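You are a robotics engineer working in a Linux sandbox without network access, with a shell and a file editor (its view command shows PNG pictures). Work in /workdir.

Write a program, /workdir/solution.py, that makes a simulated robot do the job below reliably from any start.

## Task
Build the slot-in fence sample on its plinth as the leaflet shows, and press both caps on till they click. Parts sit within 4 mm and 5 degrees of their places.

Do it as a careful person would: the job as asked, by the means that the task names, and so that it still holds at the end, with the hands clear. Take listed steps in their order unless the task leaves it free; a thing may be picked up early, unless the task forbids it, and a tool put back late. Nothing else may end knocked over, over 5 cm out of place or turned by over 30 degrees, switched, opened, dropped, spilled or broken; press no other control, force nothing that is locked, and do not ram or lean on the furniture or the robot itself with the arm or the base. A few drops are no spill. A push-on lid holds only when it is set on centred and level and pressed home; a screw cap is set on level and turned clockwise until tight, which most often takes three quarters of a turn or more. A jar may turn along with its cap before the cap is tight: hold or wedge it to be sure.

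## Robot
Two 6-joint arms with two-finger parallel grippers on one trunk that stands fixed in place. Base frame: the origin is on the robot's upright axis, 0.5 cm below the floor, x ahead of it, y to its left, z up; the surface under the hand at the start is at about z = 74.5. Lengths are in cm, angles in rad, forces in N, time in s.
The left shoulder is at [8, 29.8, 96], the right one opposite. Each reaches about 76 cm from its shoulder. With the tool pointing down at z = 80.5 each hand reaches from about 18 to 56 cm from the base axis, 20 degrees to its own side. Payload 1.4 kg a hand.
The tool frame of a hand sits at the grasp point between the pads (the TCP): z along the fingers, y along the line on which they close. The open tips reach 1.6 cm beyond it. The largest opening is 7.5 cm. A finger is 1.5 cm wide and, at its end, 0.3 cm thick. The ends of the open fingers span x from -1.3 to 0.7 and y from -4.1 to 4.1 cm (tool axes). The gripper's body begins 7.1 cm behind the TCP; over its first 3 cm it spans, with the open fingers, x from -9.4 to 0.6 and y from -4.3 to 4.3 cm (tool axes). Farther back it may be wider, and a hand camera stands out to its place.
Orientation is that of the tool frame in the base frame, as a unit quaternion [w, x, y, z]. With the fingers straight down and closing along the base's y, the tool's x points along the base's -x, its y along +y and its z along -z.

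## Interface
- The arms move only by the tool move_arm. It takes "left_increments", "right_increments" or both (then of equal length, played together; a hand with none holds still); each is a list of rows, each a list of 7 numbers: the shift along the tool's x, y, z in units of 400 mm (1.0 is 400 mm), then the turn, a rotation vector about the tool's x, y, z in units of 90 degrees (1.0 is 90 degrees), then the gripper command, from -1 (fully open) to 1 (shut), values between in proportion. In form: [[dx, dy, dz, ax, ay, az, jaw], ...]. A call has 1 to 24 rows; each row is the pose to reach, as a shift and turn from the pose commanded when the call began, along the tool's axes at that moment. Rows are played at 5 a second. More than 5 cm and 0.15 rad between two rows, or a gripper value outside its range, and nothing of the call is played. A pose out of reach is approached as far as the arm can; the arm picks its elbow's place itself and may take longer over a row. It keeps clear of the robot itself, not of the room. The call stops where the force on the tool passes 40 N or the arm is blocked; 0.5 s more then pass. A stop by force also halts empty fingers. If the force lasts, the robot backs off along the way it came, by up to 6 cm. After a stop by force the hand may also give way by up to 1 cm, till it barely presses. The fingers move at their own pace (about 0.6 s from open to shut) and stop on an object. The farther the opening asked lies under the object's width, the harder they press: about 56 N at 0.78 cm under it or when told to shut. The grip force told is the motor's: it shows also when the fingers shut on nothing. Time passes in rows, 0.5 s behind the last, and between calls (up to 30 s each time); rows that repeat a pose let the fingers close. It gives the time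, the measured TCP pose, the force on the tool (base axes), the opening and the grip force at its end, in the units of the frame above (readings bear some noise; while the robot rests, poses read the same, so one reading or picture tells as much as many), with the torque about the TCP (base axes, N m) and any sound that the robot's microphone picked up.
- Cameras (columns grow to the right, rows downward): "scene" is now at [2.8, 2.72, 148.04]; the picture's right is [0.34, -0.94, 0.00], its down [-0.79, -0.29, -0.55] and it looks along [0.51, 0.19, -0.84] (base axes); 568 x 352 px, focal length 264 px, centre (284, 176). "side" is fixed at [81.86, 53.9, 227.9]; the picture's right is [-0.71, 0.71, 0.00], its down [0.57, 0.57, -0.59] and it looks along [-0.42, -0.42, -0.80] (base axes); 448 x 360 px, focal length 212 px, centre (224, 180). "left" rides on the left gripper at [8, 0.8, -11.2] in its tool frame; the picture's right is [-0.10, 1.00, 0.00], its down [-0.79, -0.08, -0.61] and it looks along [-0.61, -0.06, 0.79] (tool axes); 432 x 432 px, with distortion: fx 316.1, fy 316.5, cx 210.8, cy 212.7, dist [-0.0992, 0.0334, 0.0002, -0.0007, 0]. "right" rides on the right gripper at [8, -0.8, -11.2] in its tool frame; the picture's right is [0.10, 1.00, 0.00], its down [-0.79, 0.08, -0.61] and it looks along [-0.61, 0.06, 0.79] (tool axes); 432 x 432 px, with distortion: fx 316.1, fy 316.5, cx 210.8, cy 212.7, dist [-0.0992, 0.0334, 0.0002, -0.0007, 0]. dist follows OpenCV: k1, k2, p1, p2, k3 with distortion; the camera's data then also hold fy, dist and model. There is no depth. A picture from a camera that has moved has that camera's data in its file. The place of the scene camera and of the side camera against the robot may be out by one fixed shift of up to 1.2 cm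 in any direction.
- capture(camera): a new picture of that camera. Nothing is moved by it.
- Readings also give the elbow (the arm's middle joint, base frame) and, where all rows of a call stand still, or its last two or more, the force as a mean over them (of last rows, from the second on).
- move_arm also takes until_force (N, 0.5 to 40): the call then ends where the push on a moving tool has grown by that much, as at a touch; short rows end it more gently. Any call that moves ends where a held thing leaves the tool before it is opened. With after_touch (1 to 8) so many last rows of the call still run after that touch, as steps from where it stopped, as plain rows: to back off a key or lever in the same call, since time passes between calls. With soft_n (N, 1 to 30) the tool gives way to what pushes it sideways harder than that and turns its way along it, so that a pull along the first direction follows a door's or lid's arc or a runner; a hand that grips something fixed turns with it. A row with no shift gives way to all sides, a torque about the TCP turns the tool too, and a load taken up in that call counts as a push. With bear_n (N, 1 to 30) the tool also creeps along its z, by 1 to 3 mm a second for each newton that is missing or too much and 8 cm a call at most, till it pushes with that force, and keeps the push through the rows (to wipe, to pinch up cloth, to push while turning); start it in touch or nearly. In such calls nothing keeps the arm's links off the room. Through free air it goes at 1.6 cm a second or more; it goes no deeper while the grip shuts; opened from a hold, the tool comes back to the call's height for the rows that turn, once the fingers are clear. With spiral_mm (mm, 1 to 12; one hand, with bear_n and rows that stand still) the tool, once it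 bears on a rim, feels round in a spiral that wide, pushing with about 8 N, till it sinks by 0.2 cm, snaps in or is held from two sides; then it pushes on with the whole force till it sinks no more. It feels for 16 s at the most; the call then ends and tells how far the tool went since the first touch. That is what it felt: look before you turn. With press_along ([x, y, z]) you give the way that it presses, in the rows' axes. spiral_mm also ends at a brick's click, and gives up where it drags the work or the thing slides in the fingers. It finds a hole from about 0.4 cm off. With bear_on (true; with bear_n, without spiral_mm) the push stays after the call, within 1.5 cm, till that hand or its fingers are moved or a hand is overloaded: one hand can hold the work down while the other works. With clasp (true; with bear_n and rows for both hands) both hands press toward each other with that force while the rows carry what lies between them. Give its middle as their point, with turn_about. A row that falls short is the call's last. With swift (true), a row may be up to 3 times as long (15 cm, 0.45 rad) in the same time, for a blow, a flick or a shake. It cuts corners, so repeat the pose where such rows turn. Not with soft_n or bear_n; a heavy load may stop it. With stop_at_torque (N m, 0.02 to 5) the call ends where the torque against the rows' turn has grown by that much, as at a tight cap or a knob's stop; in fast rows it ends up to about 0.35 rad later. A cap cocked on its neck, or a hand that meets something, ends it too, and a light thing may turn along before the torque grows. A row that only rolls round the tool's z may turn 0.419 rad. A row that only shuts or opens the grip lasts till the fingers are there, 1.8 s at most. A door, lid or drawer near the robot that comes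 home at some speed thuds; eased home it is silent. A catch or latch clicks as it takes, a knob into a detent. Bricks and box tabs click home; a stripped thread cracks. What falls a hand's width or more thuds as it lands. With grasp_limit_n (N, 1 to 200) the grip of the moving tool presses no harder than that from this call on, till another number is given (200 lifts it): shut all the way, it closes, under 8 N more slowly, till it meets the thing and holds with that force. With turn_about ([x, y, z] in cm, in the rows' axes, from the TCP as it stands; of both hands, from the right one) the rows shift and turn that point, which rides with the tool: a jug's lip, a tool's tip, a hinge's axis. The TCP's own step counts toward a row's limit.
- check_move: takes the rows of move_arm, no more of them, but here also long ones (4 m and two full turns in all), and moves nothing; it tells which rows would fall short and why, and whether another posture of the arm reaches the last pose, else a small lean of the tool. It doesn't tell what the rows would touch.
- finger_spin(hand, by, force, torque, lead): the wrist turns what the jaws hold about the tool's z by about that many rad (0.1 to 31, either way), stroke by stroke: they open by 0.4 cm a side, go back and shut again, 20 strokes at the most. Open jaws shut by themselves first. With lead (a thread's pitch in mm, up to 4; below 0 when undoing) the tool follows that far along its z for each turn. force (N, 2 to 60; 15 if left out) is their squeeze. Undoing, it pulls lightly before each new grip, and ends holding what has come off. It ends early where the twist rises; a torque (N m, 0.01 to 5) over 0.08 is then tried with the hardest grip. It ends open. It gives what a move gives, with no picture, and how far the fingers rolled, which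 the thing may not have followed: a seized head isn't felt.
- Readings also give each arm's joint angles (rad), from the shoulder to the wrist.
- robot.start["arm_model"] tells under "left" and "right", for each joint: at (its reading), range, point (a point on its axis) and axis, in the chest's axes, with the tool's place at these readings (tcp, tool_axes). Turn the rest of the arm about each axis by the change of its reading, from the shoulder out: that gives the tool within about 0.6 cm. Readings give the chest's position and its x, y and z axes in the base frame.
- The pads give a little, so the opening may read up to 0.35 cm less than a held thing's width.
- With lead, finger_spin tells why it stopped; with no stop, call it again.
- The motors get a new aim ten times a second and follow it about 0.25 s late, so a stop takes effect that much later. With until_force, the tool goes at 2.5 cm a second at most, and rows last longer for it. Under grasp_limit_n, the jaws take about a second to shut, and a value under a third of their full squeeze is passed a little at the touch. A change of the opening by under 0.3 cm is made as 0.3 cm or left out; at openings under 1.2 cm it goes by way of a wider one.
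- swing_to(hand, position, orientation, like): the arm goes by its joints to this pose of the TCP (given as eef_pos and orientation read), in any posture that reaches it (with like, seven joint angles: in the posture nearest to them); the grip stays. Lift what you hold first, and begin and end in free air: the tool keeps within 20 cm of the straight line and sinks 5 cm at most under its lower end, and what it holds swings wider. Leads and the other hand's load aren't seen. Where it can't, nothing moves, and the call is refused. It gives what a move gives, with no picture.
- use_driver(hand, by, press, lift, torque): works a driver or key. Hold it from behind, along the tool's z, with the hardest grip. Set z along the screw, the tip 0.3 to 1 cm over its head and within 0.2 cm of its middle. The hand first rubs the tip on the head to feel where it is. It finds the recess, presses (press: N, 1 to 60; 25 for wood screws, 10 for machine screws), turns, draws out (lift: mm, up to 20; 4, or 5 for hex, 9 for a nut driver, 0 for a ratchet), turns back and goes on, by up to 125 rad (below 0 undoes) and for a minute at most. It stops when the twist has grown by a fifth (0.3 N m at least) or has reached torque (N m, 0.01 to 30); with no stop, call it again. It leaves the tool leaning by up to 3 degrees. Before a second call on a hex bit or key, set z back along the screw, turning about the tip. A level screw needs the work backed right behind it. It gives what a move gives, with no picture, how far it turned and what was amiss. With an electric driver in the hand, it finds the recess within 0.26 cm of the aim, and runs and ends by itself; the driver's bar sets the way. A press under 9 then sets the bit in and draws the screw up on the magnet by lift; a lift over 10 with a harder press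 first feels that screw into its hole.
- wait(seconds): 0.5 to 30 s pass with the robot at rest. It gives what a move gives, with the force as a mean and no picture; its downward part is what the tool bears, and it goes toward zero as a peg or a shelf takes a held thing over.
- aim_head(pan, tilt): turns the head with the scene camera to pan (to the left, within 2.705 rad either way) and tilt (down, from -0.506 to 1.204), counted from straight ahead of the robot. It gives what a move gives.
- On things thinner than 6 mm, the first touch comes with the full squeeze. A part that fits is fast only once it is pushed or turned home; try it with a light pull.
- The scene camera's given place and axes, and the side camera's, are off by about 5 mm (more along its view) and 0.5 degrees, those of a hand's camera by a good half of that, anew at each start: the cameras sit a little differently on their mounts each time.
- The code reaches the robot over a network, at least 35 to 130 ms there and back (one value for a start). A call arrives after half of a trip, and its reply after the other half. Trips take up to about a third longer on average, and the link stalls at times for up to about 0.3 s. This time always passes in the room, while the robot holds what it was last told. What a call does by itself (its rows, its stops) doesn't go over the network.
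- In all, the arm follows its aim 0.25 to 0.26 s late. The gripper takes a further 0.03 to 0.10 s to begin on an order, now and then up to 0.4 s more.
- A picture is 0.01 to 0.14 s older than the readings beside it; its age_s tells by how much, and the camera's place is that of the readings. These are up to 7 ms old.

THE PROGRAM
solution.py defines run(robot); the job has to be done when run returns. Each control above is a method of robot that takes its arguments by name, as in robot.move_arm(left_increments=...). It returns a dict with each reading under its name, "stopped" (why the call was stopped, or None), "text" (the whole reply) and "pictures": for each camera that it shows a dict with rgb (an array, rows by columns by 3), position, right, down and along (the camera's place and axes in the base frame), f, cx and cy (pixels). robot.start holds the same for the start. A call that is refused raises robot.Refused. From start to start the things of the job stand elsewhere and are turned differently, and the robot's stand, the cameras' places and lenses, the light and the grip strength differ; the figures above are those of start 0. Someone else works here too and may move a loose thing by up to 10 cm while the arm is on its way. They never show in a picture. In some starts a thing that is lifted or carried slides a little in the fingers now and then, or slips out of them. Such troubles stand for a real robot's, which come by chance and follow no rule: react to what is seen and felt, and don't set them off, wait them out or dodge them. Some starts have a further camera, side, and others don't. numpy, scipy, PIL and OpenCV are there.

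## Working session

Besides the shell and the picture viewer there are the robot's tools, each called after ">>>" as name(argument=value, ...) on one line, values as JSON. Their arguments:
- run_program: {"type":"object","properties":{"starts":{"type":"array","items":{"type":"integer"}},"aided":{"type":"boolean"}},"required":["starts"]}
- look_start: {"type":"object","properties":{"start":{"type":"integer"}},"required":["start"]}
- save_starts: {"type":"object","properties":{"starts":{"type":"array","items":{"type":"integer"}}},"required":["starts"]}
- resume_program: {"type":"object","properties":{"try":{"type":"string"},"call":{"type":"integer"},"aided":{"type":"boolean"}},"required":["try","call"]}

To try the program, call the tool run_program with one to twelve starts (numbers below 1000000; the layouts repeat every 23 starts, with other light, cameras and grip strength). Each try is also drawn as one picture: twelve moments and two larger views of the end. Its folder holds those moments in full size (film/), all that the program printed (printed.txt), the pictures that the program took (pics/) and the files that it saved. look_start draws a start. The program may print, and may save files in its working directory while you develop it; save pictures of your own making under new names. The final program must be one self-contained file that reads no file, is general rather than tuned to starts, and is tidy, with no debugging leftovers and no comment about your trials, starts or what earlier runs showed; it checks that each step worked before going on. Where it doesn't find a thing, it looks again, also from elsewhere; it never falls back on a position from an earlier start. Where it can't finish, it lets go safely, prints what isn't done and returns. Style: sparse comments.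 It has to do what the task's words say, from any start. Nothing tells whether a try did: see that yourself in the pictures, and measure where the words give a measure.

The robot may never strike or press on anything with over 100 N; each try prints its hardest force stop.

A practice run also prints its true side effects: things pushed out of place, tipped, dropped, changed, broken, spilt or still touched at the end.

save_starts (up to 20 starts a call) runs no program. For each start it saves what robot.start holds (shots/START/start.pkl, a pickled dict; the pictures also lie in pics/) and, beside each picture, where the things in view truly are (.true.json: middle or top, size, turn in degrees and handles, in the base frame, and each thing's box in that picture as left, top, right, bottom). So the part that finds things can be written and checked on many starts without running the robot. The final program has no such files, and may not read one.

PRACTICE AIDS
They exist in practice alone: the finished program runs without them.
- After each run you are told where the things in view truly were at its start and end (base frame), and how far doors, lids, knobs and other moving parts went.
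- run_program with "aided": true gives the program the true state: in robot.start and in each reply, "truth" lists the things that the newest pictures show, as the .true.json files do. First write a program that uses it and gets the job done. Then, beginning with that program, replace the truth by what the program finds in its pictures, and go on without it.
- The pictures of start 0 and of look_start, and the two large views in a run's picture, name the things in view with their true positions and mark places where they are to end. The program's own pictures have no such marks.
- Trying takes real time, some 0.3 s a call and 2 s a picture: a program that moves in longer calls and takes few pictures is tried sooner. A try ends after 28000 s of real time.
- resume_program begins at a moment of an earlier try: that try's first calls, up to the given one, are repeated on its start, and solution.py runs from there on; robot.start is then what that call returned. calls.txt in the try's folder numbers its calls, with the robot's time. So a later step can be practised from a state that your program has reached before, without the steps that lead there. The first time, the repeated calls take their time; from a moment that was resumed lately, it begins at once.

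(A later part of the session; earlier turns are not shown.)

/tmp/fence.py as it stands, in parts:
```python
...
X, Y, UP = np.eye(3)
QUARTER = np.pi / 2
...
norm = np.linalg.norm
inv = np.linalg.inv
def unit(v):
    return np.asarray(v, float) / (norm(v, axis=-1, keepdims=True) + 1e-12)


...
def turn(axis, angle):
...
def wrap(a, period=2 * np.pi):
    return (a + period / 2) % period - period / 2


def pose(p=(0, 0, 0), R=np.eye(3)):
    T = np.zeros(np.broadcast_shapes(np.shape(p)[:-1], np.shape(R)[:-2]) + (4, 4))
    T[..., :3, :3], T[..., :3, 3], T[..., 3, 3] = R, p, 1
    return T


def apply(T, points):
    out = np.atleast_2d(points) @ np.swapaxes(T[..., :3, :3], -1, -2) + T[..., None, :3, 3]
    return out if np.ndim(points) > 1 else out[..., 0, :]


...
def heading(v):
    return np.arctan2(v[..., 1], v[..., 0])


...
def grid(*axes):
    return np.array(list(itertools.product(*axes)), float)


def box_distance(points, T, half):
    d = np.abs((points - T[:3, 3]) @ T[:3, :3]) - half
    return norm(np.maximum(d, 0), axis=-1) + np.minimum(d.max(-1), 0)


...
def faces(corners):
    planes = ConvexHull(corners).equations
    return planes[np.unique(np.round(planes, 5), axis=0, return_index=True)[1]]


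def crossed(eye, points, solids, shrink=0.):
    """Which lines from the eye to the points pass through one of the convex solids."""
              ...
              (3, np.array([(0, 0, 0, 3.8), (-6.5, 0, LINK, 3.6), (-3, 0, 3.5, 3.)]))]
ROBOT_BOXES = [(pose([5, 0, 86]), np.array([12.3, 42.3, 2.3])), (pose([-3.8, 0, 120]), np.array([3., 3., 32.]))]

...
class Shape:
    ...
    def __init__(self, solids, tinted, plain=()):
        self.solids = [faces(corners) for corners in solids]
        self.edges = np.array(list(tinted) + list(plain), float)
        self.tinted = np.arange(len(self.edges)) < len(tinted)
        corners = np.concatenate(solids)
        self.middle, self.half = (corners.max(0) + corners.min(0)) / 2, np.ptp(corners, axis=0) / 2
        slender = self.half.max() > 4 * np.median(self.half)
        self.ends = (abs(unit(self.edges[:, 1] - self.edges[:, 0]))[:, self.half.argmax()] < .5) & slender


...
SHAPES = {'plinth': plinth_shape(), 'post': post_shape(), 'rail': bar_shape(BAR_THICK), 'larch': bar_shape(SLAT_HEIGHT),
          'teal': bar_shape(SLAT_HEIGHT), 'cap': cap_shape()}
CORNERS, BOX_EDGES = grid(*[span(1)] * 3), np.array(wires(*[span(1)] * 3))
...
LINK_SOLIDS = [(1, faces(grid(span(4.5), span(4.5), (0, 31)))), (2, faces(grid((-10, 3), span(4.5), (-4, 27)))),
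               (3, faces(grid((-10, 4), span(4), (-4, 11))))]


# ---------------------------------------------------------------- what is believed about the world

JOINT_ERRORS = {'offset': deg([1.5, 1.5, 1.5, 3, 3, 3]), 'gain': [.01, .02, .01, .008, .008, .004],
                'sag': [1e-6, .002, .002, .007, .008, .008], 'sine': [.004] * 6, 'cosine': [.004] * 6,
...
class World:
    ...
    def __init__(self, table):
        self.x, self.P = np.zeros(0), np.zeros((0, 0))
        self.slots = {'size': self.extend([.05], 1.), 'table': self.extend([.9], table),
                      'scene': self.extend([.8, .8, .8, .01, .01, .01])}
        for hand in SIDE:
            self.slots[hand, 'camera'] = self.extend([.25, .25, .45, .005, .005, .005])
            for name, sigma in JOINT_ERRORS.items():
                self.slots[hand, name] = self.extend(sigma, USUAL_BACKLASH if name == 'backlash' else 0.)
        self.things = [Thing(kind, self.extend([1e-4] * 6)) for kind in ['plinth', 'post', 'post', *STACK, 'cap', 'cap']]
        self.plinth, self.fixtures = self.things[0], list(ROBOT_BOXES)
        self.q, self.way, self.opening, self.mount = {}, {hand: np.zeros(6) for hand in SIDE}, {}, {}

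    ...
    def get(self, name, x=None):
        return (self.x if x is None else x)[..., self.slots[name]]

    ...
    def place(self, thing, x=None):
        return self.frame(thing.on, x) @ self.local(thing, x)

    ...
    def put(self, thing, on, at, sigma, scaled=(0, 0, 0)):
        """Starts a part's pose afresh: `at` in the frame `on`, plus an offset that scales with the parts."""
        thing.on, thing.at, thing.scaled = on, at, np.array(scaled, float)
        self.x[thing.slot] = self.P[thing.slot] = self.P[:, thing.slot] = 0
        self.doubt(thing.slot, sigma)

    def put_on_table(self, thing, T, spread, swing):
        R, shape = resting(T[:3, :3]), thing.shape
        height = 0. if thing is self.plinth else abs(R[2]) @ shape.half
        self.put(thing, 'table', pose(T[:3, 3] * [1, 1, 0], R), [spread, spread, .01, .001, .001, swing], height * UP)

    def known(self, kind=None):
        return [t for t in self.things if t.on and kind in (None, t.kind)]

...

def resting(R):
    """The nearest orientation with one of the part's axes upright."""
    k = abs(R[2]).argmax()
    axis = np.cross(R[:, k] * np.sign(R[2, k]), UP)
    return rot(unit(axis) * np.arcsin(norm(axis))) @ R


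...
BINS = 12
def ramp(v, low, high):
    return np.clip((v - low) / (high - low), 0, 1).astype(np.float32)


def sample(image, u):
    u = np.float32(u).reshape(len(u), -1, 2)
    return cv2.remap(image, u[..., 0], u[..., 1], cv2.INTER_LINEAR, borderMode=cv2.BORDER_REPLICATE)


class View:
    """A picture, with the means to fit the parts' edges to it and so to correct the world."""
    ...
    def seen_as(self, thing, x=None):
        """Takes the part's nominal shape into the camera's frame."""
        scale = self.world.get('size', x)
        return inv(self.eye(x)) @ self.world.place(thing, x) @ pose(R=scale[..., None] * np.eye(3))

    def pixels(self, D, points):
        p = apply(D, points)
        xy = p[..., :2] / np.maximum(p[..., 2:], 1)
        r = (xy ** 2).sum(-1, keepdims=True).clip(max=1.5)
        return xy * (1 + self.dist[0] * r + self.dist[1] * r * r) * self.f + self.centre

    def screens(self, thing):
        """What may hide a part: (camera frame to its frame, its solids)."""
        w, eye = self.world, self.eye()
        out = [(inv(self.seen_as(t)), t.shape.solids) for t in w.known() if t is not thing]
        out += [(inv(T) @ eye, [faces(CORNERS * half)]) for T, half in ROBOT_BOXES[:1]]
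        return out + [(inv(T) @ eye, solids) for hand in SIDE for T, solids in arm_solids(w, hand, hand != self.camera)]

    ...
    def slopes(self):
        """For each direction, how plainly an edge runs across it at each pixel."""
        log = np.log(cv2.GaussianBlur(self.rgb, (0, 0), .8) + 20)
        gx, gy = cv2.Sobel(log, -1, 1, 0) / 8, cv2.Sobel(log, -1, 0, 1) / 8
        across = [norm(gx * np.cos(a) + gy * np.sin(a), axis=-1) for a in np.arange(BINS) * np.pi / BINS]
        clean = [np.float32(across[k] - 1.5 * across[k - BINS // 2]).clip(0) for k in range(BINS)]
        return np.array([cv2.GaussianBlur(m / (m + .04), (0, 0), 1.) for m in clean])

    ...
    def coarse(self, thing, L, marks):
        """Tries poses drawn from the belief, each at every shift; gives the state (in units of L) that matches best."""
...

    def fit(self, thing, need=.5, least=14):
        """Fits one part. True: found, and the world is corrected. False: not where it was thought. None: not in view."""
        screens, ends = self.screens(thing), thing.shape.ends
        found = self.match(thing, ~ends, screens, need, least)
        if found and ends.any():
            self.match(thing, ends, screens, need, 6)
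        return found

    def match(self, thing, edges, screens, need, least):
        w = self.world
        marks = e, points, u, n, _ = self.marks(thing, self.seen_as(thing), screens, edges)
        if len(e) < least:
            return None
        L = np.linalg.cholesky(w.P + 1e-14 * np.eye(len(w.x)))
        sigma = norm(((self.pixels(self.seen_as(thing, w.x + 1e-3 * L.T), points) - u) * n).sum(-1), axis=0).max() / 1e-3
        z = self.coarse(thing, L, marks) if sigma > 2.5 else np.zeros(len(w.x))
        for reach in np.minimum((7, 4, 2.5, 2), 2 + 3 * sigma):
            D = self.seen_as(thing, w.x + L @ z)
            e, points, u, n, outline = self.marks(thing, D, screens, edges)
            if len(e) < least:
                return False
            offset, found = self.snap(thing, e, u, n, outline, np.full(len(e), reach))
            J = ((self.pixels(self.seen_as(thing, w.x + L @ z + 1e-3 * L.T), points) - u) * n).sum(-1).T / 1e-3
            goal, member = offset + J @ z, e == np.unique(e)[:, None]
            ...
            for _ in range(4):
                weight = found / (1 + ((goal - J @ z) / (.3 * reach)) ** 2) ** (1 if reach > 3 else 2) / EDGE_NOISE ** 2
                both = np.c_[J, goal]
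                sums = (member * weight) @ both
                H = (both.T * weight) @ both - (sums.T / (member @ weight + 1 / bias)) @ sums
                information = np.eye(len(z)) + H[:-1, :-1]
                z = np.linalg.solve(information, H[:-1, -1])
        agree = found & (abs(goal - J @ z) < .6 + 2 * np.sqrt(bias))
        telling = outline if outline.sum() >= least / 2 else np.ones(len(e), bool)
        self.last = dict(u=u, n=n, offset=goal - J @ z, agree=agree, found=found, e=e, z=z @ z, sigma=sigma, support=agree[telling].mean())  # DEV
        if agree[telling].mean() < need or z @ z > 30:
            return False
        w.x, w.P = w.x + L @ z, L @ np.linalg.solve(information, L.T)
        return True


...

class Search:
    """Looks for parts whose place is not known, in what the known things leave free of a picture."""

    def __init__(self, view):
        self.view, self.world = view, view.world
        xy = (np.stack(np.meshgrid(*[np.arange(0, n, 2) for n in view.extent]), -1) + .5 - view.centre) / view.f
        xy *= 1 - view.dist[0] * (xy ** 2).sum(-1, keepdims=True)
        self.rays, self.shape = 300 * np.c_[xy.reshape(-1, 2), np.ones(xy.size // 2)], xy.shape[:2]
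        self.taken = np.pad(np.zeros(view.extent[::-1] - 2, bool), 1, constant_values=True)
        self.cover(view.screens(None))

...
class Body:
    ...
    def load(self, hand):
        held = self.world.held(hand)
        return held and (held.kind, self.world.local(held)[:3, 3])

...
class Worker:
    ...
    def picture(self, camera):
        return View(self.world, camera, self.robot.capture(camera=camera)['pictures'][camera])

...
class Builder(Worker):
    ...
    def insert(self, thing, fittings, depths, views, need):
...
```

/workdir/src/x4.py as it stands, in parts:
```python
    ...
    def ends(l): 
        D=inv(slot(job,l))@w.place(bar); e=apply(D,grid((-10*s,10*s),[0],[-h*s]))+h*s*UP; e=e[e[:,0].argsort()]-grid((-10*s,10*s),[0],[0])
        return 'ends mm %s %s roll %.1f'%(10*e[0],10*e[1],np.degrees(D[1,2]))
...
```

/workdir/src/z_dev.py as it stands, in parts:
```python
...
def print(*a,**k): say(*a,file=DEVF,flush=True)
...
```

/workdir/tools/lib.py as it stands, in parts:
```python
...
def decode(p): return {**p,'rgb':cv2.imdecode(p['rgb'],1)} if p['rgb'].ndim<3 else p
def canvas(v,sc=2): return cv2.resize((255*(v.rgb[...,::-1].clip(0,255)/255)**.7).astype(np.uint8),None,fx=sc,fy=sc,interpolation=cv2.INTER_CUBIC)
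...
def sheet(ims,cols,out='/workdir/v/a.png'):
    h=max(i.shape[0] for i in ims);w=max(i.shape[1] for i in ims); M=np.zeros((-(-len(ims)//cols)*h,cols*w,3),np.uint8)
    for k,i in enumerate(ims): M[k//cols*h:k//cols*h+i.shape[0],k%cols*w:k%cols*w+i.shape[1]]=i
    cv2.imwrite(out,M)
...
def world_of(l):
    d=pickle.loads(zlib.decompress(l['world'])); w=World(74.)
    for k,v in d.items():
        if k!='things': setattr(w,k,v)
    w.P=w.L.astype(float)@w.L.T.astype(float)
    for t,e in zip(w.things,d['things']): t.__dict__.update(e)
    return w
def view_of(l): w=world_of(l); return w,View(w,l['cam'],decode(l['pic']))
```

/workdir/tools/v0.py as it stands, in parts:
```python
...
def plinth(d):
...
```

View /workdir/v/a.png

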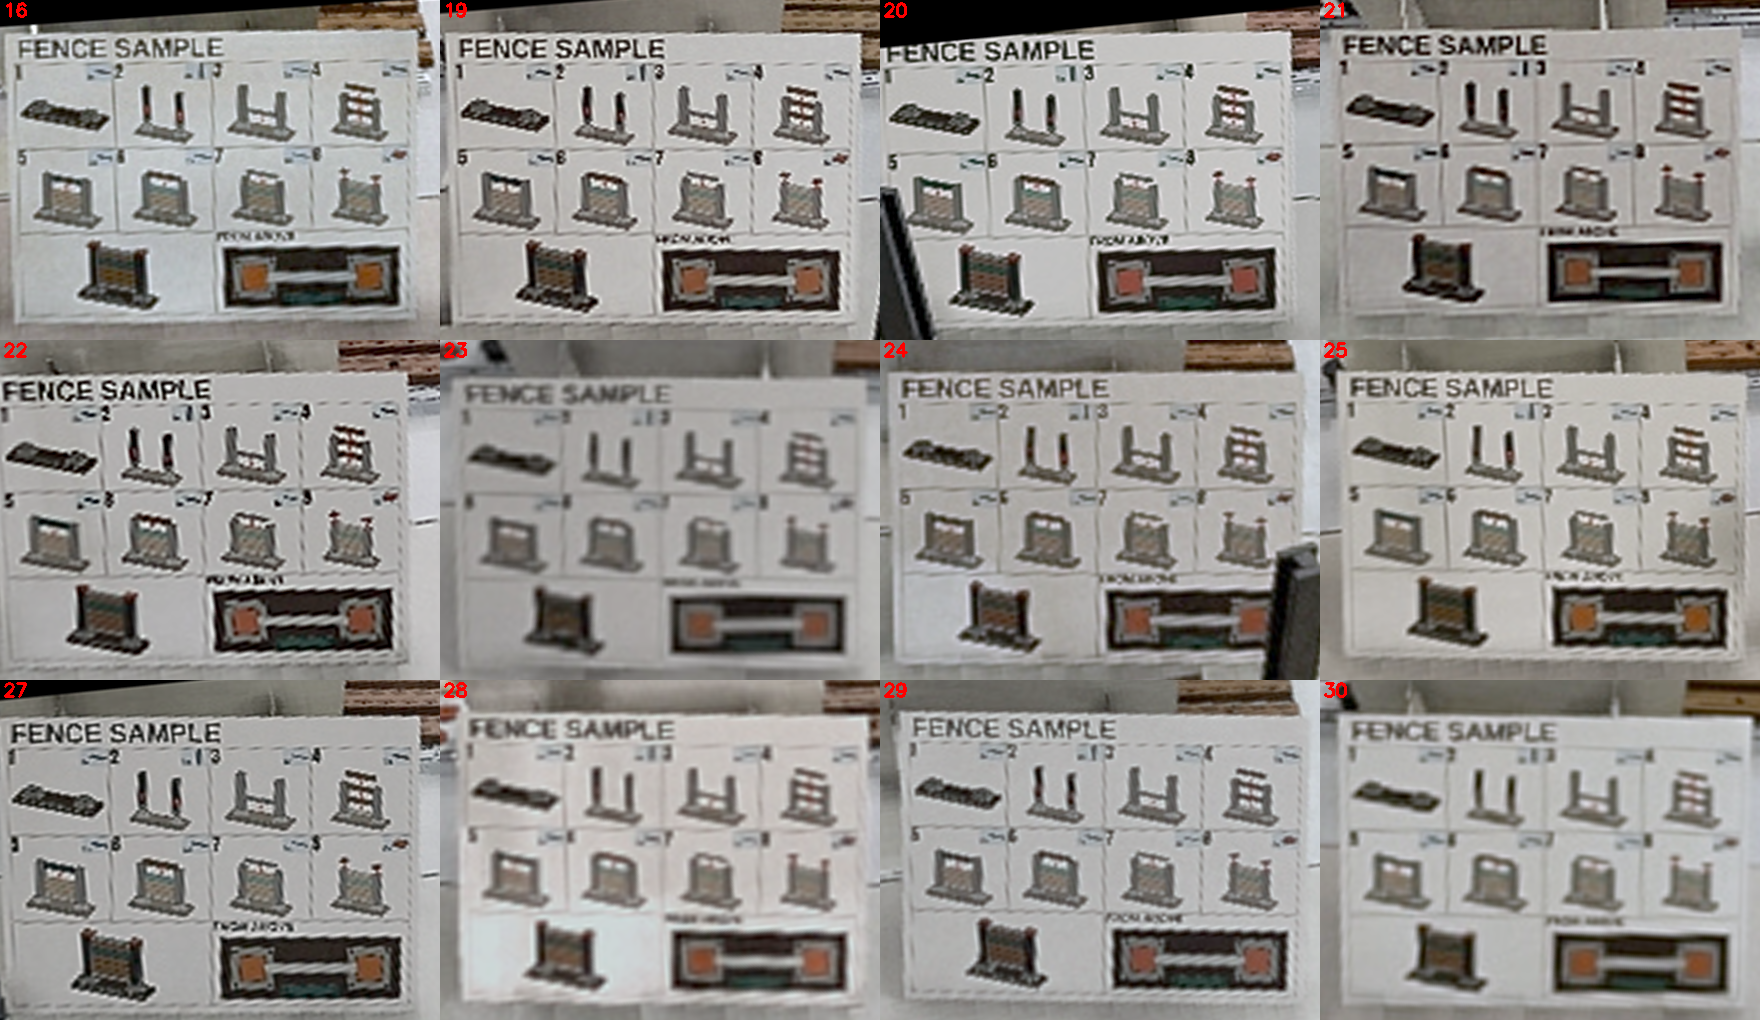

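```bash
cd /workdir; cp -r src old/src_$(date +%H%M); python - <<'EOF'
s=open('src/c_sight.py').read()
s=s[:s.index("\n\nclass Search:")]
old=s[s.index("    def fit(self, thing"):s.index("        z = self.coarse(")]
new='''    def fit(self, thing, need=.5, least=14, aligned=False):
        """Fits one part. True: found, and the world is corrected. False: not where it was thought. None: not in view."""
        screens, ends, self.agreed = self.screens(thing), thing.shape.ends, []
        found = self.match(thing, ~ends, screens, need, least, aligned)
        if found and ends.any():
            self.match(thing, ends, screens, .5, 6, aligned)
        return found

    def identify(self, thing, T, spread, swing, **options):
        """Fits a part near a pose in all the ways of lying there that look alike, and keeps the best."""
        w, eye, best = self.world, self.eye()[:3, 3], 0
        start = chosen = w.x, w.P, {**vars(thing), 'on': None}
        for R in lookalikes(thing.kind, T[:3, :3]):
            w.x, w.P = start[0].copy(), start[1].copy()
            along = (w.table + rest_height(thing.kind, R) * w.size - eye[2]) / (T[2, 3] - eye[2])
            w.put_on_table(thing, pose(eye + along * (T[:3, 3] - eye), R), spread, swing)
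            ok = self.fit(thing, **options); self.tried = getattr(self, 'tried', []) + [(thing.kind, ok, np.mean(self.agreed or 0), R[2, 2])]; w.x, w.P = start[0].copy(), start[1].copy(); w.put_on_table(thing, pose(eye + along * (T[:3, 3] - eye), R), spread, swing)  # DEV
            if self.fit(thing, **options) and np.mean(self.agreed) + .06 * (R[2, 2] > .9) > best:
                best, chosen = np.mean(self.agreed) + .06 * (R[2, 2] > .9), (w.x, w.P, dict(vars(thing)))
        w.x, w.P = chosen[:2]
        vars(thing).update(chosen[2])
        return best > 0

    def match(self, thing, edges, screens, need, least, aligned):
        w = self.world
        marks = e, points, u, n, _ = self.marks(thing, self.seen_as(thing), screens, edges)
        if len(e) < least:
            return None
        L = np.linalg.cholesky(w.P + 1e-14 * np.eye(len(w.x)))
        moves = ((self.pixels(self.seen_as(thing, w.x + 1e-3 * L.T), points) - u) * n).sum(-1) / 1e-3
        sigma = .5 if aligned else norm(moves, axis=0).max()
'''
s=s.replace(old,new)
s=s.replace("        telling = outline if","        self.agreed += list(agree)\n        telling = outline if")
s=s.replace("for T, half in ROBOT_BOXES[:1]]","for T, half in w.fixtures[1:]]")
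s+='''

# ---------------------------------------------------------------- searching

AREA = (14, 86), (-52, 74)
# The leaflet's print, on a sheet 40 wide: each patch's middle, half size and darkness.
PRINT = np.array([(9.7, 4.7, 8.7, 3, 1), (-9.5, 5.3, 3.2, 3, 1), (-14.5, 21.2, 4.2, 1.4, 1), (-9, 27.8, 10, 1, .4)]
                 + [(x, z, 2.8, 2.8, .5) for x, z in grid((-14.5, -4.9, 4.9, 14.5), (21.5, 13))[1:]])


class Search:
    """Looks for things whose place is not known, in what the known ones leave free of a picture."""

    def __init__(self, view):
        self.view, self.world = view, view.world
        xy = (np.stack(np.meshgrid(*[np.arange(0, n, 2) for n in view.extent]), -1) + .5 - view.centre) / view.f
        xy *= 1 - view.dist[0] * (xy ** 2).sum(-1, keepdims=True)
        self.rays, self.shape = 300 * np.c_[xy.reshape(-1, 2), np.ones(xy.size // 2)], xy.shape[:2]
        self.taken = np.pad(np.zeros(view.extent[::-1] - 2, bool), 1, constant_values=True)
        for screen in view.screens(None):
            self.cover(*screen)

    def cover(self, T, solids):
        hidden = crossed(T[:3, 3], apply(T, self.rays), solids, -.2).reshape(self.shape)
        self.taken |= cv2.resize(np.uint8(hidden), tuple(self.view.extent)) > 0

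    def index(self, u):
        u = np.rint(u).astype(int).clip(0, self.view.extent - 1)
        return u[..., 1], u[..., 0]

    def outlines(self, kind, T):
        """How well the picture bears out the part's rough outline at each of these poses."""
        view, like, (middle, half) = self.view, self.view.like[kind], SHAPES[kind].block * self.world.size
        D = inv(view.eye()) @ T @ pose(middle)
        rim = (BOX_EDGES.mean(1) * inv(D)[:, None, :3, 3] > half).sum(-1) == 1
        k = np.nonzero(rim)[0]
        a, b = (view.pixels(D, BOX_EDGES[:, end] * half)[rim] for end in (0, 1))
        n = unit(b - a)[:, ::-1] * [-1, 1]
        n *= np.sign(((a - view.pixels(D, np.zeros(3))[k]) * n).sum(1, keepdims=True))
        u = a[:, None] + np.array([.1, .3, .5, .7, .9, -.12, 1.12])[:, None] * (b - a)[:, None]
        at, within, beyond = (self.index(u + d * n[:, None]) for d in (0, -2, 3))
        edge = view.slopes[(np.rint(heading(n) * BINS / np.pi).astype(int)[:, None] % BINS, *at)]
        score = edge * (.3 + .7 * like[within]) + .5 * (like[within] - like[beyond] * ~self.taken[beyond]) * (kind != 'rail')
        score = np.where(self.taken[within], .15, np.sqrt(score.clip(0) + .04) - .2)
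        score, weight = score[:, :5].mean(1) - .4 * score[:, 5:].mean(1), np.sqrt(norm(b - a, axis=1))
        core = self.index(view.pixels(D, np.linspace(-.8, .8, 7)[:, None] * half * (half == half.max())))
        filled = np.where(self.taken[core], .5, like[core]).mean(1)
        return np.bincount(k, weight * score, len(T)) / (np.bincount(k, weight, len(T)) + 1e-9) * (.6 + .4 * filled)

    def candidates(self, kind):
        """The likeliest poses of a kind of part on the table, best first."""
        view, w, half, poses = self.view, self.world, SHAPES[kind].half, []
        for R in STANCES[kind]:
            places = grid(*[np.arange(*limits, .8) for limits in AREA], [w.table + rest_height(kind, R) * w.size])
            at = self.index(view.pixels(inv(view.eye()), places))
            likely = view.like[kind] > .4 if kind != 'rail' else cv2.GaussianBlur(view.slopes.max(0), (0, 0), 3) > .14
            yaws = np.arange(-np.pi, 0, 1.1 / (abs(R[:2]) @ half).max())
            poses.append(pose(places[likely[at] & ~self.taken[at], None], turn(2, yaws) @ R).reshape(-1, 4, 4))
        poses = np.concatenate(poses)
        for _ in range(9):
            scores = np.concatenate([self.outlines(kind, some) for some in np.array_split(poses, len(poses) // 5000 + 1)])
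            if scores.max(initial=0) < .2:
                return
            best, poses = poses[np.argsort(-scores)[:60]], poses[scores > .2]
            for spread in (.6, .35, .2):
                d = spread * view.rng.normal(size=(30, len(best), 3)) * (np.arange(30) > 0)[:, None, None]
                swing = d[..., 2] / (abs(best[:, :2, :3]) @ half).max(1)
                tried = pose(best[:, :3, 3] + d * [1, 1, 0], turn(2, swing) @ best[:, :3, :3])
                scores = self.outlines(kind, tried.reshape(-1, 4, 4)).reshape(30, -1)
                best = tried[scores.argmax(0), np.arange(len(best))]
            T = best[scores.max(0).argmax()]
            self.score = scores.max()  # DEV
            if scores.max() < (.3 if kind == 'rail' else .4):
                return
            yield T
            poses = poses[box_distance(poses[:, :3, 3], T, half / 3) > 1]

    def leaflet(self):
        """The box that the leaflet and its prop take up, found behind the plinth by the pattern of its print."""
        view, w, xz = self.view, self.world, grid(np.arange(-19.5, 20, 1.5), np.arange(.8, 30, 1.5))
        ink = ramp(PRINT[:, 2:4] - abs(xz[:, None] - PRINT[:, :2]), -.8, .8).prod(-1) @ PRINT[:, 4]
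        level = np.log(view.rgb.mean(-1) + 60)
        dark = cv2.GaussianBlur(cv2.morphologyEx(level, cv2.MORPH_CLOSE, np.ones((25, 25))) - level, (0, 0), 2)

        def foot(p):
            return w.place(w.plinth) @ pose(p[..., :3] * [1, 1, 0], turn(2, p[..., 2]) @ turn(0, -.61))

        best = np.array([[0, 14, 0, 1.04]] * 40)
        for spread in (1, .5, .3, .2, .1, .05):
            p = (best + spread * view.rng.normal(size=(100, 40, 4)) * [6, 5, .25, .05]).reshape(-1, 4)
            seen = dark[self.index(view.pixels(inv(view.eye()) @ foot(p), p[:, 3, None, None] * np.insert(xz, 1, 0, 1)))]
            best = p[np.argsort(-unit(seen - seen.mean(1, keepdims=True)) @ ink)[:40]]
        return foot(best[0]) @ pose([0, 5, 15 * best[0, 3]]), np.array([20.4, 5.2, 15.5]) * best[0, 3]
'''
open('src/c_sight.py','w').write(s)

s=open('src/a_geo.py').read()
s=s.replace("ROBOT_BOXES = [(pose([5, 0, 86]), np.array([12.3, 42.3, 2.3])), (pose([-3.8, 0, 120]), np.array([3., 3., 32.]))]","MAST, BEAM = (pose([-3.8, 0, 120]), np.array([3., 3., 32.])), (pose([5, 0, 86]), np.array([12.3, 42.3, 2.3]))")
open('src/a_geo.py','w').write(s)

s=open('src/b_world.py').read()
s=s.replace("list(ROBOT_BOXES)","[MAST, BEAM]")
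s=s.replace('''        corners = np.concatenate(solids)
        self.middle, self.half = (corners.max(0) + corners.min(0)) / 2, np.ptp(corners, axis=0) / 2
''','''        self.half, corners = np.ptp(np.concatenate(solids), axis=0) / 2, self.edges[:12].reshape(-1, 3)
        self.block = np.array([corners.max(0) + corners.min(0), np.ptp(corners, axis=0)]) / 2
''')
s=s.replace('''        R, shape = resting(T[:3, :3]), thing.shape
        height = 0. if thing is self.plinth else abs(R[2]) @ shape.half
        self.put(thing, 'table', pose(T[:3, 3] * [1, 1, 0], R), [spread, spread, .01, .001, .001, swing], height * UP)
''','''        self.put(thing, 'table', pose(T[:3, 3] * [1, 1, 0], T[:3, :3]), [spread, spread, .01, .001, .001, swing],
                 rest_height(thing.kind, T[:3, :3]) * UP)
''')
s=s.replace("if t.on and kind in (None, t.kind)]","if t.on and (t.on != 'plinth' or self.plinth.on) and kind in (None, t.kind)]")
s=s[:s.index("\n\ndef resting(R)")]
s=s.replace('''

# ---------------------------------------------------------------- what is believed''','''
ON_EDGE = [np.eye(3), turn(0, QUARTER)]
STANCES = {'plinth': [np.eye(3)], 'rail': [np.eye(3)], 'larch': ON_EDGE, 'teal': ON_EDGE, 'cap': [np.eye(3)],
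           'post': [np.eye(3), turn(1, QUARTER), turn(1, -QUARTER)]}


def rest_height(kind, R):
    return 0. if kind == 'plinth' else -(SHAPES[kind].edges @ R[2]).min()


def lookalikes(kind, R):
    if kind == 'post':
        return [R, R @ turn(2, QUARTER)]
    return [turn(2, heading(R[:, 0])) @ stance for stance in STANCES[kind]]


# ---------------------------------------------------------------- what is believed''').replace("(-4, 11))))]\n\nON_EDGE","(-4, 11))))]\nON_EDGE")
open('src/b_world.py','w').write(s+'\n\n')
EOF
cat > src/f_find.py <<'EOF'
# ---------------------------------------------------------------- keeping track of the parts


class Keeper(Worker):
    def loose(self, kind=None):
        return [t for t in self.world.known(kind) if t.on == 'table' and t is not self.world.plinth]

    def missing(self, kind=None):
        return [t for t in self.world.things if not t.on and kind in (None, t.kind)]

    def seek(self, view, avoid=()):
        """Searches a picture for all that is missing, except at places that a closer look has ruled out."""
        w, search = self.world, Search(view)
        for kind in ('plinth', 'post', 'teal', 'larch', 'cap', 'rail'):
            for T in search.candidates(kind) if self.missing(kind) else ():
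                thing, ruled_out = self.missing(kind)[0], any(k == kind and norm(p - T[:3, 3]) < 3 for k, p in avoid)
                if not ruled_out and view.identify(thing, T, 2., .3, need=.6, least=10, aligned=True):
                    search.cover(inv(view.seen_as(thing)), thing.shape.solids)
                print('  seek', kind, T[:3, 3], '%.2f' % search.score, thing.on, ['%.2f' % t[2] for t in vars(view).pop('tried', [])])  # DEV
                if not self.missing(kind):
                    break
            if not w.plinth.on:
                return
            if len(w.fixtures) < 3:
                T, half = search.leaflet()
                w.fixtures.append((T, half))
                search.cover(inv(T) @ view.eye(), [faces(CORNERS * half)])


EOF
cd tools; export OMP_NUM_THREADS=1; cat > d1.py <<'EOF'
from lib import *
import fence,io,contextlib
D=pickle.load(open('det.pkl','rb'))
for k in map(int,sys.argv[1:]) if sys.argv[1:] else sorted(D):
    l=D[k][0]; w,v=view_of(l); w1=world_of(D[k][-1]); out=[]; t0=time.time()
    job=Keeper.__new__(Keeper); job.world=w; w.fixtures=[MAST,BEAM]
    o=io.StringIO()
    with contextlib.redirect_stdout(o): job.seek(v)
    if sys.argv[1:]: print(o.getvalue())
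    lines=o.getvalue().splitlines(); sc={}
    for a in lines: sc.setdefault(a.split()[1],[]).append(a.split(']')[1].split()[0][1:]+('' if 'table' in a else '!'))
    d0=(w.place(w.plinth)-w1.place(w1.plinth))[:2,3]
    for kind in sc:
        e=[]
        for t in w1.known(kind):
            c=[w.place(a) for a in w.known(kind)]
            if not c: e.append('MISS'); continue
            T=min(c,key=lambda T:norm((T-w1.place(t))[:2,3]-d0)); d=norm((T-w1.place(t))[:2,3]-d0); a=abs(np.degrees(wrap(heading(T[:,0])-heading(w1.place(t)[:,0]),{'cap':QUARTER,'plinth':2*np.pi}.get(kind,np.pi))))
            if d>1 or a>8 or T[2,2]<.9: e.append('<%.1f,%.0f%s>'%(d,a,'F'*(T[2,2]<.9).item()))
        out.append(kind[:2]+' '+' '.join(sc[kind])+''.join(e))
    c=[t for a in D[k] for t in a['truth'] if 'leaflet' in t['name']]
    if c: T,h=w.fixtures[2]; out.append('leaf %.1f %.0f %.1f'%(norm((T@pose([0,-5,0]))[:2,3]-d0-c[0]['centre'][:2]),np.degrees(heading(T[:,0]))-c[0]['yaw'],h[0]*40/20.4-c[0]['size'][0]))
    print(k,' | '.join(out),'%.1fs'%(time.time()-t0),flush=True)
EOF
python d1.py
```

```text
16 pl .74 | po .73 .71<0.2,12> | te .86 | la .84 .82 .80 .80 | ca .81 .78 | ra .54 .50<20.8,2> | leaf 1.1 1 -1.1 6.9s
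17 pl .74 | po .76 .71<0.4,76><0.2,89> | te .85 | la .83 .80 .78 .78 | ca .78 .78 | ra .56 .52<49.0,5><1.6,0> 6.4s
18 pl .77 | po .73 .70! .68! .69! .67<0.9,27><0.8,87> | te .73 | la .71 .72 .69 .69<1.4,0> | ca .82 .78 | ra .49! .49 .48<1.9,0><11.6,31> 7.0s
19 pl .78 | po .77 .72<2.5,82> | te .80 | la .77 .73 .65 .57 | ca .82 .80 | ra .47 .47<2.2,2> | leaf 1.3 -0 -0.3 7.3s
20 pl .72 | po .76 .53<20.5,35F><3.1,83> | te .85 | la .75 .70! .65! .60 .59 .58 | ca .81 .81 | ra .50 .50! .49<17.7,24> | leaf 1.5 -1 -1.5 6.9s
21 pl .65! .47! .46! .49! .45<0.0,87> | po .78 .73<13.4,67><64.2,77> | te .71<62.0,0> | la .58 .57 .56 .49<56.1,46><5.7,67><63.4,0><16.0,37> | ca .81 .73<50.1,23><63.6,0> | ra .48 .47<19.5,0><65.6,0> | leaf 23.5 -89 4.1 7.5s
22 pl .75 | po .71 .71<0.4,90> | te .83 | la .83 .80 .75 .69<1.2,1><1.0,1><1.3,1> | ca .79 .79 | ra .52 .48<56.4,13> | leaf 1.9 0 -0.4 6.3s
23 pl .72 | po .73 .72<0.4,79><0.3,88> | te .79 | la .63 .61 .60 .51<29.1,29> | ca .82 .77 | ra .53! .53! .52 .53! .53! .52! .54! .53! .53!<1.1,7><64.3,16> | leaf 1.3 2 -0.5 7.9s
24 pl .69 | po .74 .58<2.8,83><13.3,10F> | te .87 | la .79 .72 .71 .65 | ca .80 .79 | ra .54 .50! .50<62.1,5><2.0,0> | leaf 1.2 -0 -1.3 6.8s
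25 pl .71 | po .74 .70<0.3,90><0.3,83> | te .88 | la .80 .79 .78 .74 | ca .79 .78 | ra .55 .55! .50<2.0,1><1.4,1> | leaf 1.0 0 -0.6 7.9s
26 pl .67 | po .73 .70<0.9,89><3.2,88> | te .80 | la .81 .78 .73 .67<1.5,0><1.4,0><1.4,0> | ca .81 .79<1.1,0> | ra .51 .49! .48<2.3,1><67.6,3> 6.6s
27 pl .75 | po .80 .73<0.6,8> | te .85 | la .69 .68 .66 .67<23.2,31> | ca .81 .80 | ra .54 .51<1.3,0><18.1,39> | leaf 1.6 0 -0.4 6.4s
28 pl .76 | po .71 .71<0.5,16><0.4,77> | te .85 | la .82 .78 .72 .70 | ca .79 .74 | ra .50 .49<65.2,18> | leaf 1.8 0 -0.8 6.8s
29 pl .66 | po .73 .73<1.4,86> | te .81 | la .80 .75 .73 .72<1.2,0><1.2,0> | ca .80 .79 | ra .49 .47<2.5,0><1.5,0> | leaf 2.4 0 -1.2 6.8s
30 pl .70! .56! .50! .51 | po .77 .69<8.4,44><5.8,81> | te .74<5.0,1> | la .69 .70 .64 .57<4.2,1><5.2,1><3.7,1><4.8,1> | ca .78 .72<4.4,2><4.4,2> | ra .51 .50<6.5,1><4.9,3> 7.0s
31 pl .78 | po .73 .73<0.2,73><2.5,64> | te .81 | la .82 .81 .79 .78 | ca .78 .75 | ra .52 .51<47.2,1> | leaf 0.3 0 -0.3 5.7s
32 pl .73 | po .74 .69<2.0,0><2.7,84> | te .87 | la .81 .76 .71 .70 | ca .83 .79 | ra .50 .49<9.3,0> | leaf 1.2 -1 -0.9 6.5s
33 pl .67 | po .72 .66<0.5,89> | te .84 | la .83 .79 .80 .75<1.3,0> | ca .79 .77 | ra .53 .53<59.6,6> | leaf 1.6 -1 -2.6 6.8s
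34 pl .72 | po .75 .52! .48<21.7,71F><0.3,89> | te .77 | la .82 .81 .79 .78 | ca .81 .79 | ra .54 .47<54.9,16> | leaf 0.7 -2 -2.1 6.4s
35 pl .61 | po .73 .71! .68! .68! .67! .63<1.0,77><8.9,47F> | te .72<1.7,0> | la .67 .65 .63 .65! .60<1.1,0><1.2,1><1.8,0> | ca .79 .76<1.0,0> | ra .51! .51 .51<52.3,9><2.0,1> | leaf 1.1 -0 -0.6 7.4s
36 pl .64 | po .74 .68<3.9,78><3.2,43> | te .71<1.9,1> | la .66 .60 .60 .51<1.2,1><1.0,1> | ca .76 .75<1.1,1><1.0,1> | ra .51 .50<53.6,12><1.1,1> | leaf 1.4 0 -1.1 6.5s
37 pl .77 | po .75 .73 | te .85 | la .84 .76 .72 .68 | ca .80 .62!<13.7,15> | ra .52! .51! .51 .51! .50! .49<10.3,10> | leaf 0.7 -1 -0.3 6.9s
38 pl .72 | po .77 .75<1.2,3><0.4,77> | te .74<1.9,0> | la .73 .72 .72 .69<1.7,0><1.0,0> | ca .79 .77 | ra .54 .53<48.6,13> | leaf 1.1 -0 -0.4 6.4s
```

```bash
cd /workdir; sed -i "s/need=.6, least=10, aligned=True/need=.6, least=10, aligned=kind != 'plinth'/; s/view.identify(thing, T, 2., .3,/view.identify(thing, T, 2., .3 if kind in ('post', 'cap') else .05,/" src/f_find.py; cd tools; export OMP_NUM_THREADS=1; cat >> lib.py <<'EOF'
def overlay(v,sc=2):
    im=canvas(v,sc); w=v.world
    for t in w.known():
        e,p,u,n,o=v.marks(t,v.seen_as(t),[])
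        for a in u: cv2.circle(im,tuple(np.round((a+.5)*sc-.5).astype(int)),0,{'rail':(0,0,255),'post':(0,255,255)}.get(t.kind,(0,255,0)),2)
    return im
EOF
python - <<'EOF'
s=open('d1.py').read()
s=s.replace("    if sys.argv[1:]: print(o.getvalue())","    if os.environ.get('V'): print(o.getvalue())\n    ims.append(overlay(v,1.6)[:480,120:790]); cv2.putText(ims[-1],str(k),(3,16),0,.6,(0,0,255),2); sheet(ims,3)").replace("for k in map","ims=[]\nfor k in map")
open('d1.py','w').write(s)
EOF
python d1.py 16 17 20 22 24 27 34 35 37 > /dev/null
```

```text
(no output)
```

View /workdir/v/a.png

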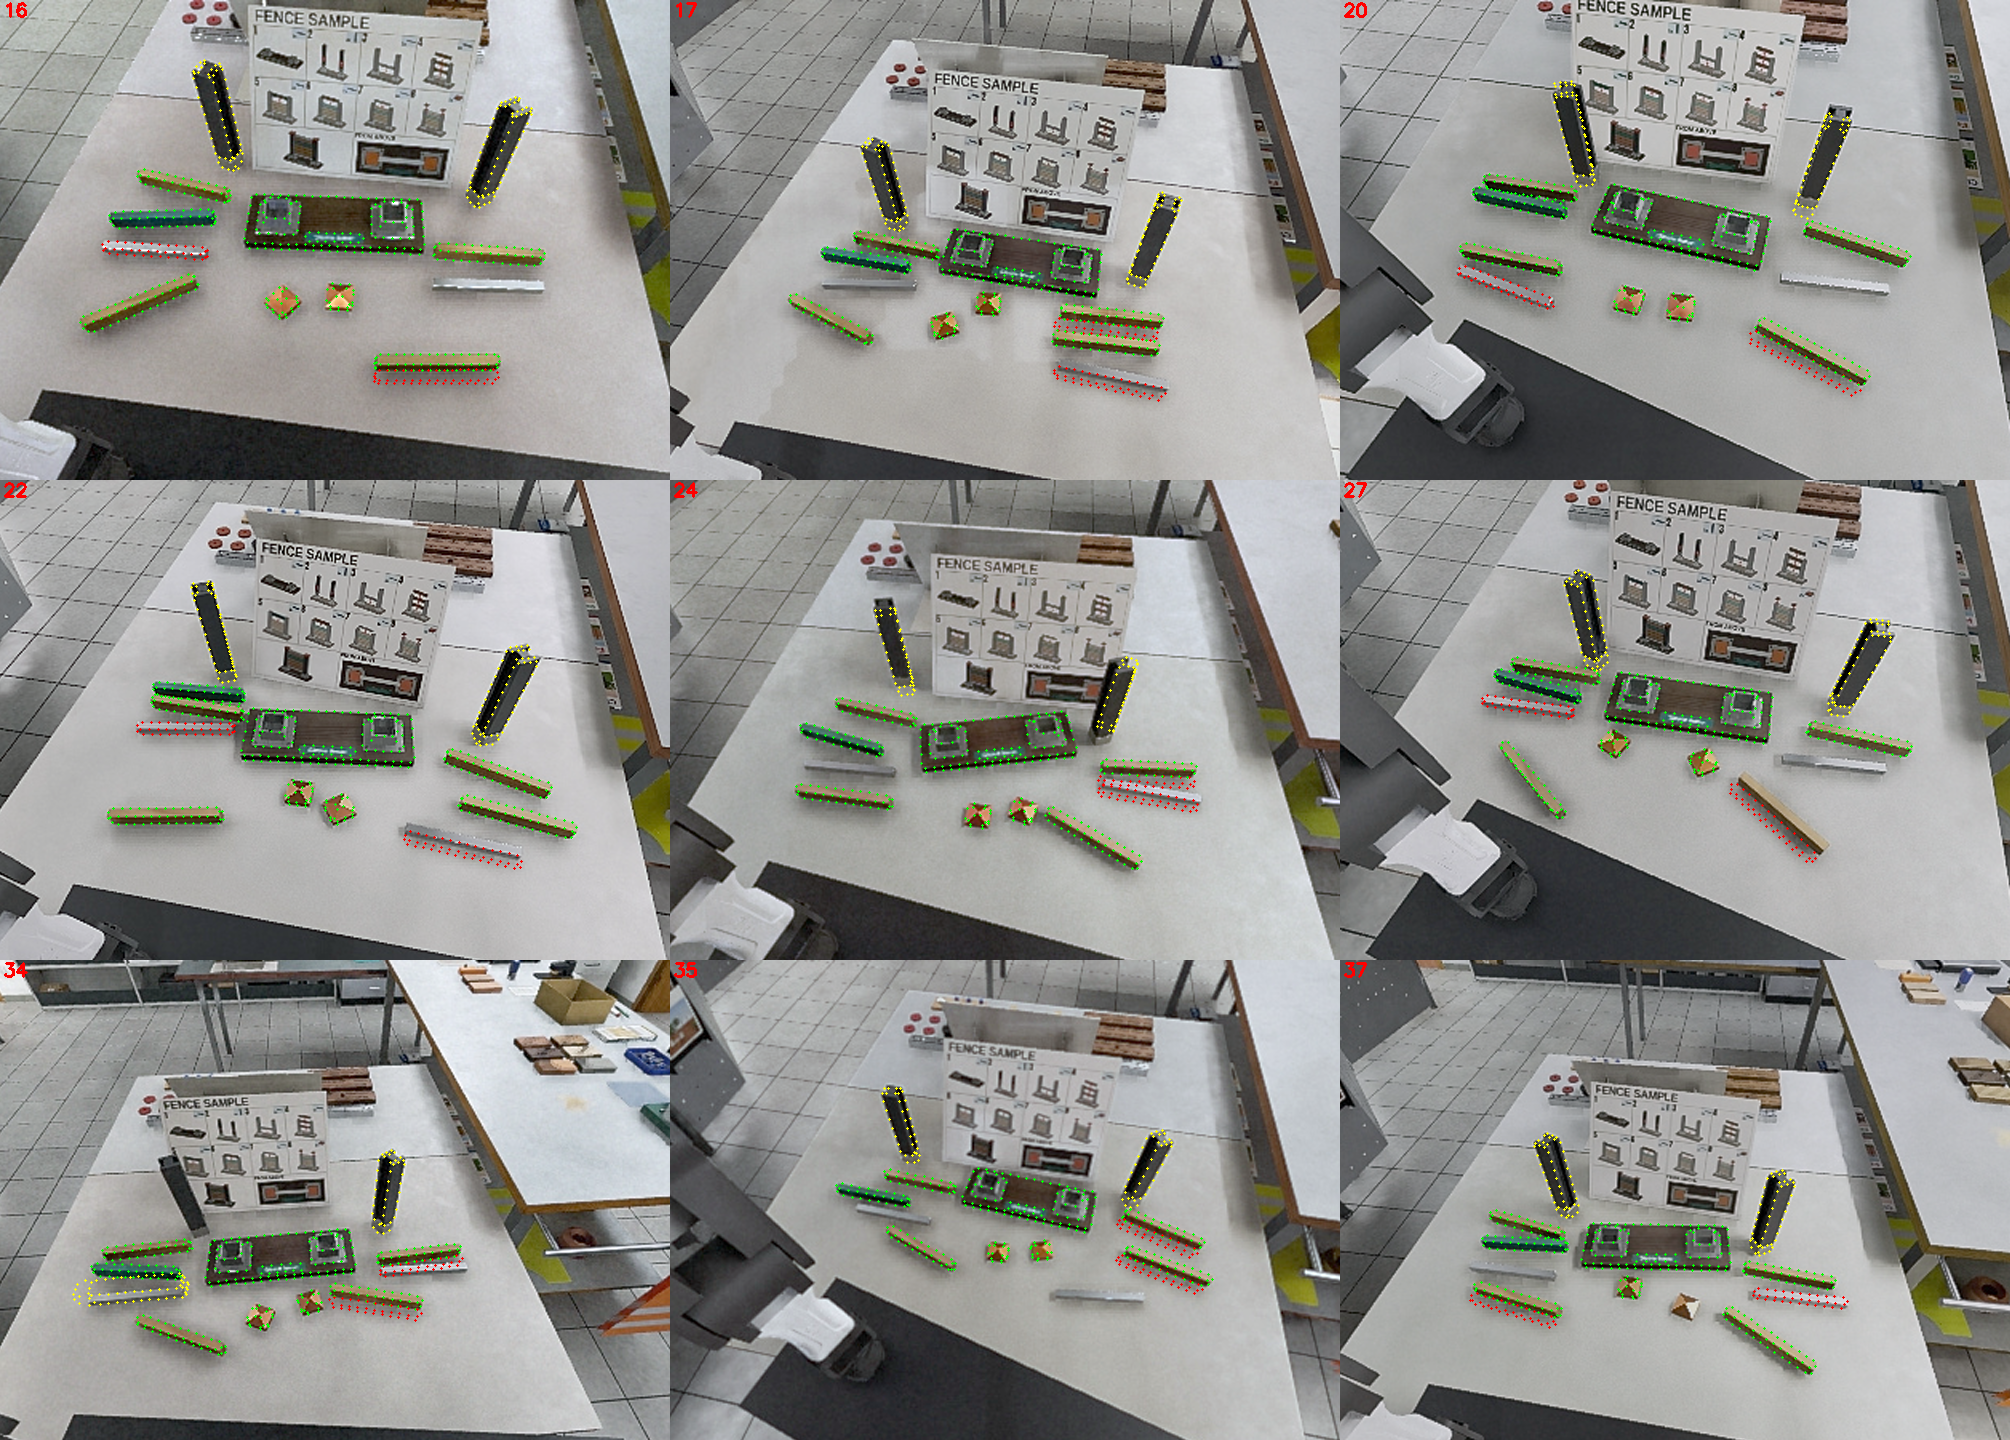

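```bash
cd /workdir/tools; export OMP_NUM_THREADS=1; cat > d3.py <<'EOF'
from lib import *
D=pickle.load(open('det.pkl','rb')); ims=[]
np.set_printoptions(precision=2)
for k in sorted(D):
    w=world_of(D[k][-1]); v=View(w,'scene',decode(D[k][1]['pic'])); out=[]
    lg=np.log(cv2.GaussianBlur(v.rgb,(0,0),.7)+12); bg=np.log(cv2.medianBlur(np.uint8(v.rgb.clip(0,255)),41)+12.)
    d=np.float32(lg-bg)
    for t in w.known('rail'):
        s=-np.sign(w.place(t)[0,1])
        for y,z in ((0,.85),(.85*s,0),(1.9*s,-.9)):
            c=sample(d,v.pixels(v.seen_as(t),grid(np.arange(-8,9),[y],[z]))).mean((0,1)); out.append('%5.2f,%5.2f'%(c.mean(),c[2]-c[0]))
        out.append('|')
    print(k,*out)
    if k%3==0:
        c=v.pixels(v.seen_as(w.plinth),np.zeros((1,3)))[0].astype(int)
        ims.append(cv2.cvtColor(cv2.resize(np.uint8((128+800*(d[...,2]-d[...,0])).clip(0,255))[c[1]-40:c[1]+110,c[0]-170:c[0]+170],None,fx=1.5,fy=1.5),cv2.COLOR_GRAY2BGR))
sheet(ims[:6],3)
EOF
python d3.py
```

```text
16  0.42, 0.12 -0.36, 0.06 -0.17, 0.06 |  0.43, 0.18 -0.44, 0.02 -0.21,-0.02 |
17  0.09, 0.08 -0.47, 0.02 -0.11, 0.00 |  0.04, 0.11 -0.65, 0.01 -0.22,-0.04 |
18 -0.04, 0.09 -0.58,-0.01 -0.19,-0.02 |  0.19, 0.16 -0.52, 0.03 -0.13, 0.02 |
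19  0.17, 0.13 -0.37, 0.06 -0.04, 0.04 |  0.10, 0.09 -0.65, 0.04 -0.17, 0.06 |
20  0.14, 0.12 -0.41, 0.03 -0.20,-0.03 |  0.24, 0.06 -0.49,-0.02 -0.21,-0.03 |
21  0.30, 0.10 -0.47, 0.02 -0.16, 0.03 |  0.08, 0.07 -0.62,-0.02 -0.26,-0.03 |
22  0.18, 0.14 -0.59, 0.06 -0.13,-0.00 | -0.07, 0.07 -0.71,-0.00 -0.23,-0.02 |
23  0.05, 0.06 -0.46,-0.01 -0.16,-0.02 |  0.18, 0.10 -0.47, 0.04 -0.20,-0.00 |
24  0.16, 0.13 -0.41, 0.02 -0.05, 0.04 |  0.22, 0.21 -0.63, 0.04 -0.25,-0.02 |
25 -0.19, 0.10 -0.70,-0.00 -0.42,-0.03 |  0.03, 0.09 -0.81,-0.03 -0.43,-0.06 |
26  0.18, 0.07 -0.55,-0.01 -0.20,-0.03 |  0.19, 0.13 -0.55, 0.03 -0.13,-0.04 |
27 -0.13,-0.01  0.25, 0.05 -0.50, 0.01 |  0.10, 0.10 -0.53, 0.04 -0.14,-0.01 |
28  0.15, 0.06 -0.37,-0.01 -0.25,-0.02 |  0.44, 0.16 -0.28, 0.08 -0.03,-0.13 |
29  0.06, 0.07 -0.53,-0.02 -0.14,-0.03 | -0.07, 0.08 -0.73,-0.01 -0.25,-0.03 |
30  0.25, 0.12 -0.46, 0.00 -0.23,-0.01 |  0.20, 0.09 -0.45,-0.02 -0.23,-0.04 |
31 -0.00, 0.08 -0.47, 0.01 -0.12, 0.02 |  0.06, 0.11 -0.53, 0.03 -0.10, 0.05 |
32  0.02, 0.07 -0.36,-0.04 -0.09,-0.03 |  0.25, 0.15 -0.53, 0.01 -0.21,-0.03 |
33  0.08, 0.10 -0.37, 0.06 -0.32,-0.00 |  0.32, 0.18 -0.51, 0.14 -0.25, 0.04 |
34  0.22, 0.12 -0.52, 0.07 -0.10, 0.06 |  0.25, 0.17 -0.62, 0.14 -0.11, 0.11 |
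35  0.24, 0.19 -0.30, 0.08 -0.13, 0.03 | -0.05, 0.10 -0.46, 0.02 -0.29,-0.04 |
36  0.16, 0.10 -0.35, 0.07 -0.19, 0.04 | -0.02, 0.14 -0.50, 0.10 -0.28, 0.06 |
37  0.12, 0.15 -0.34, 0.10 -0.08, 0.05 |  0.12, 0.11 -0.39, 0.05 -0.09, 0.02 |
38 -0.46, 0.09 -0.34, 0.05 -0.26,-0.00 |  0.16, 0.11 -0.37, 0.06 -0.13, 0.03 |
```

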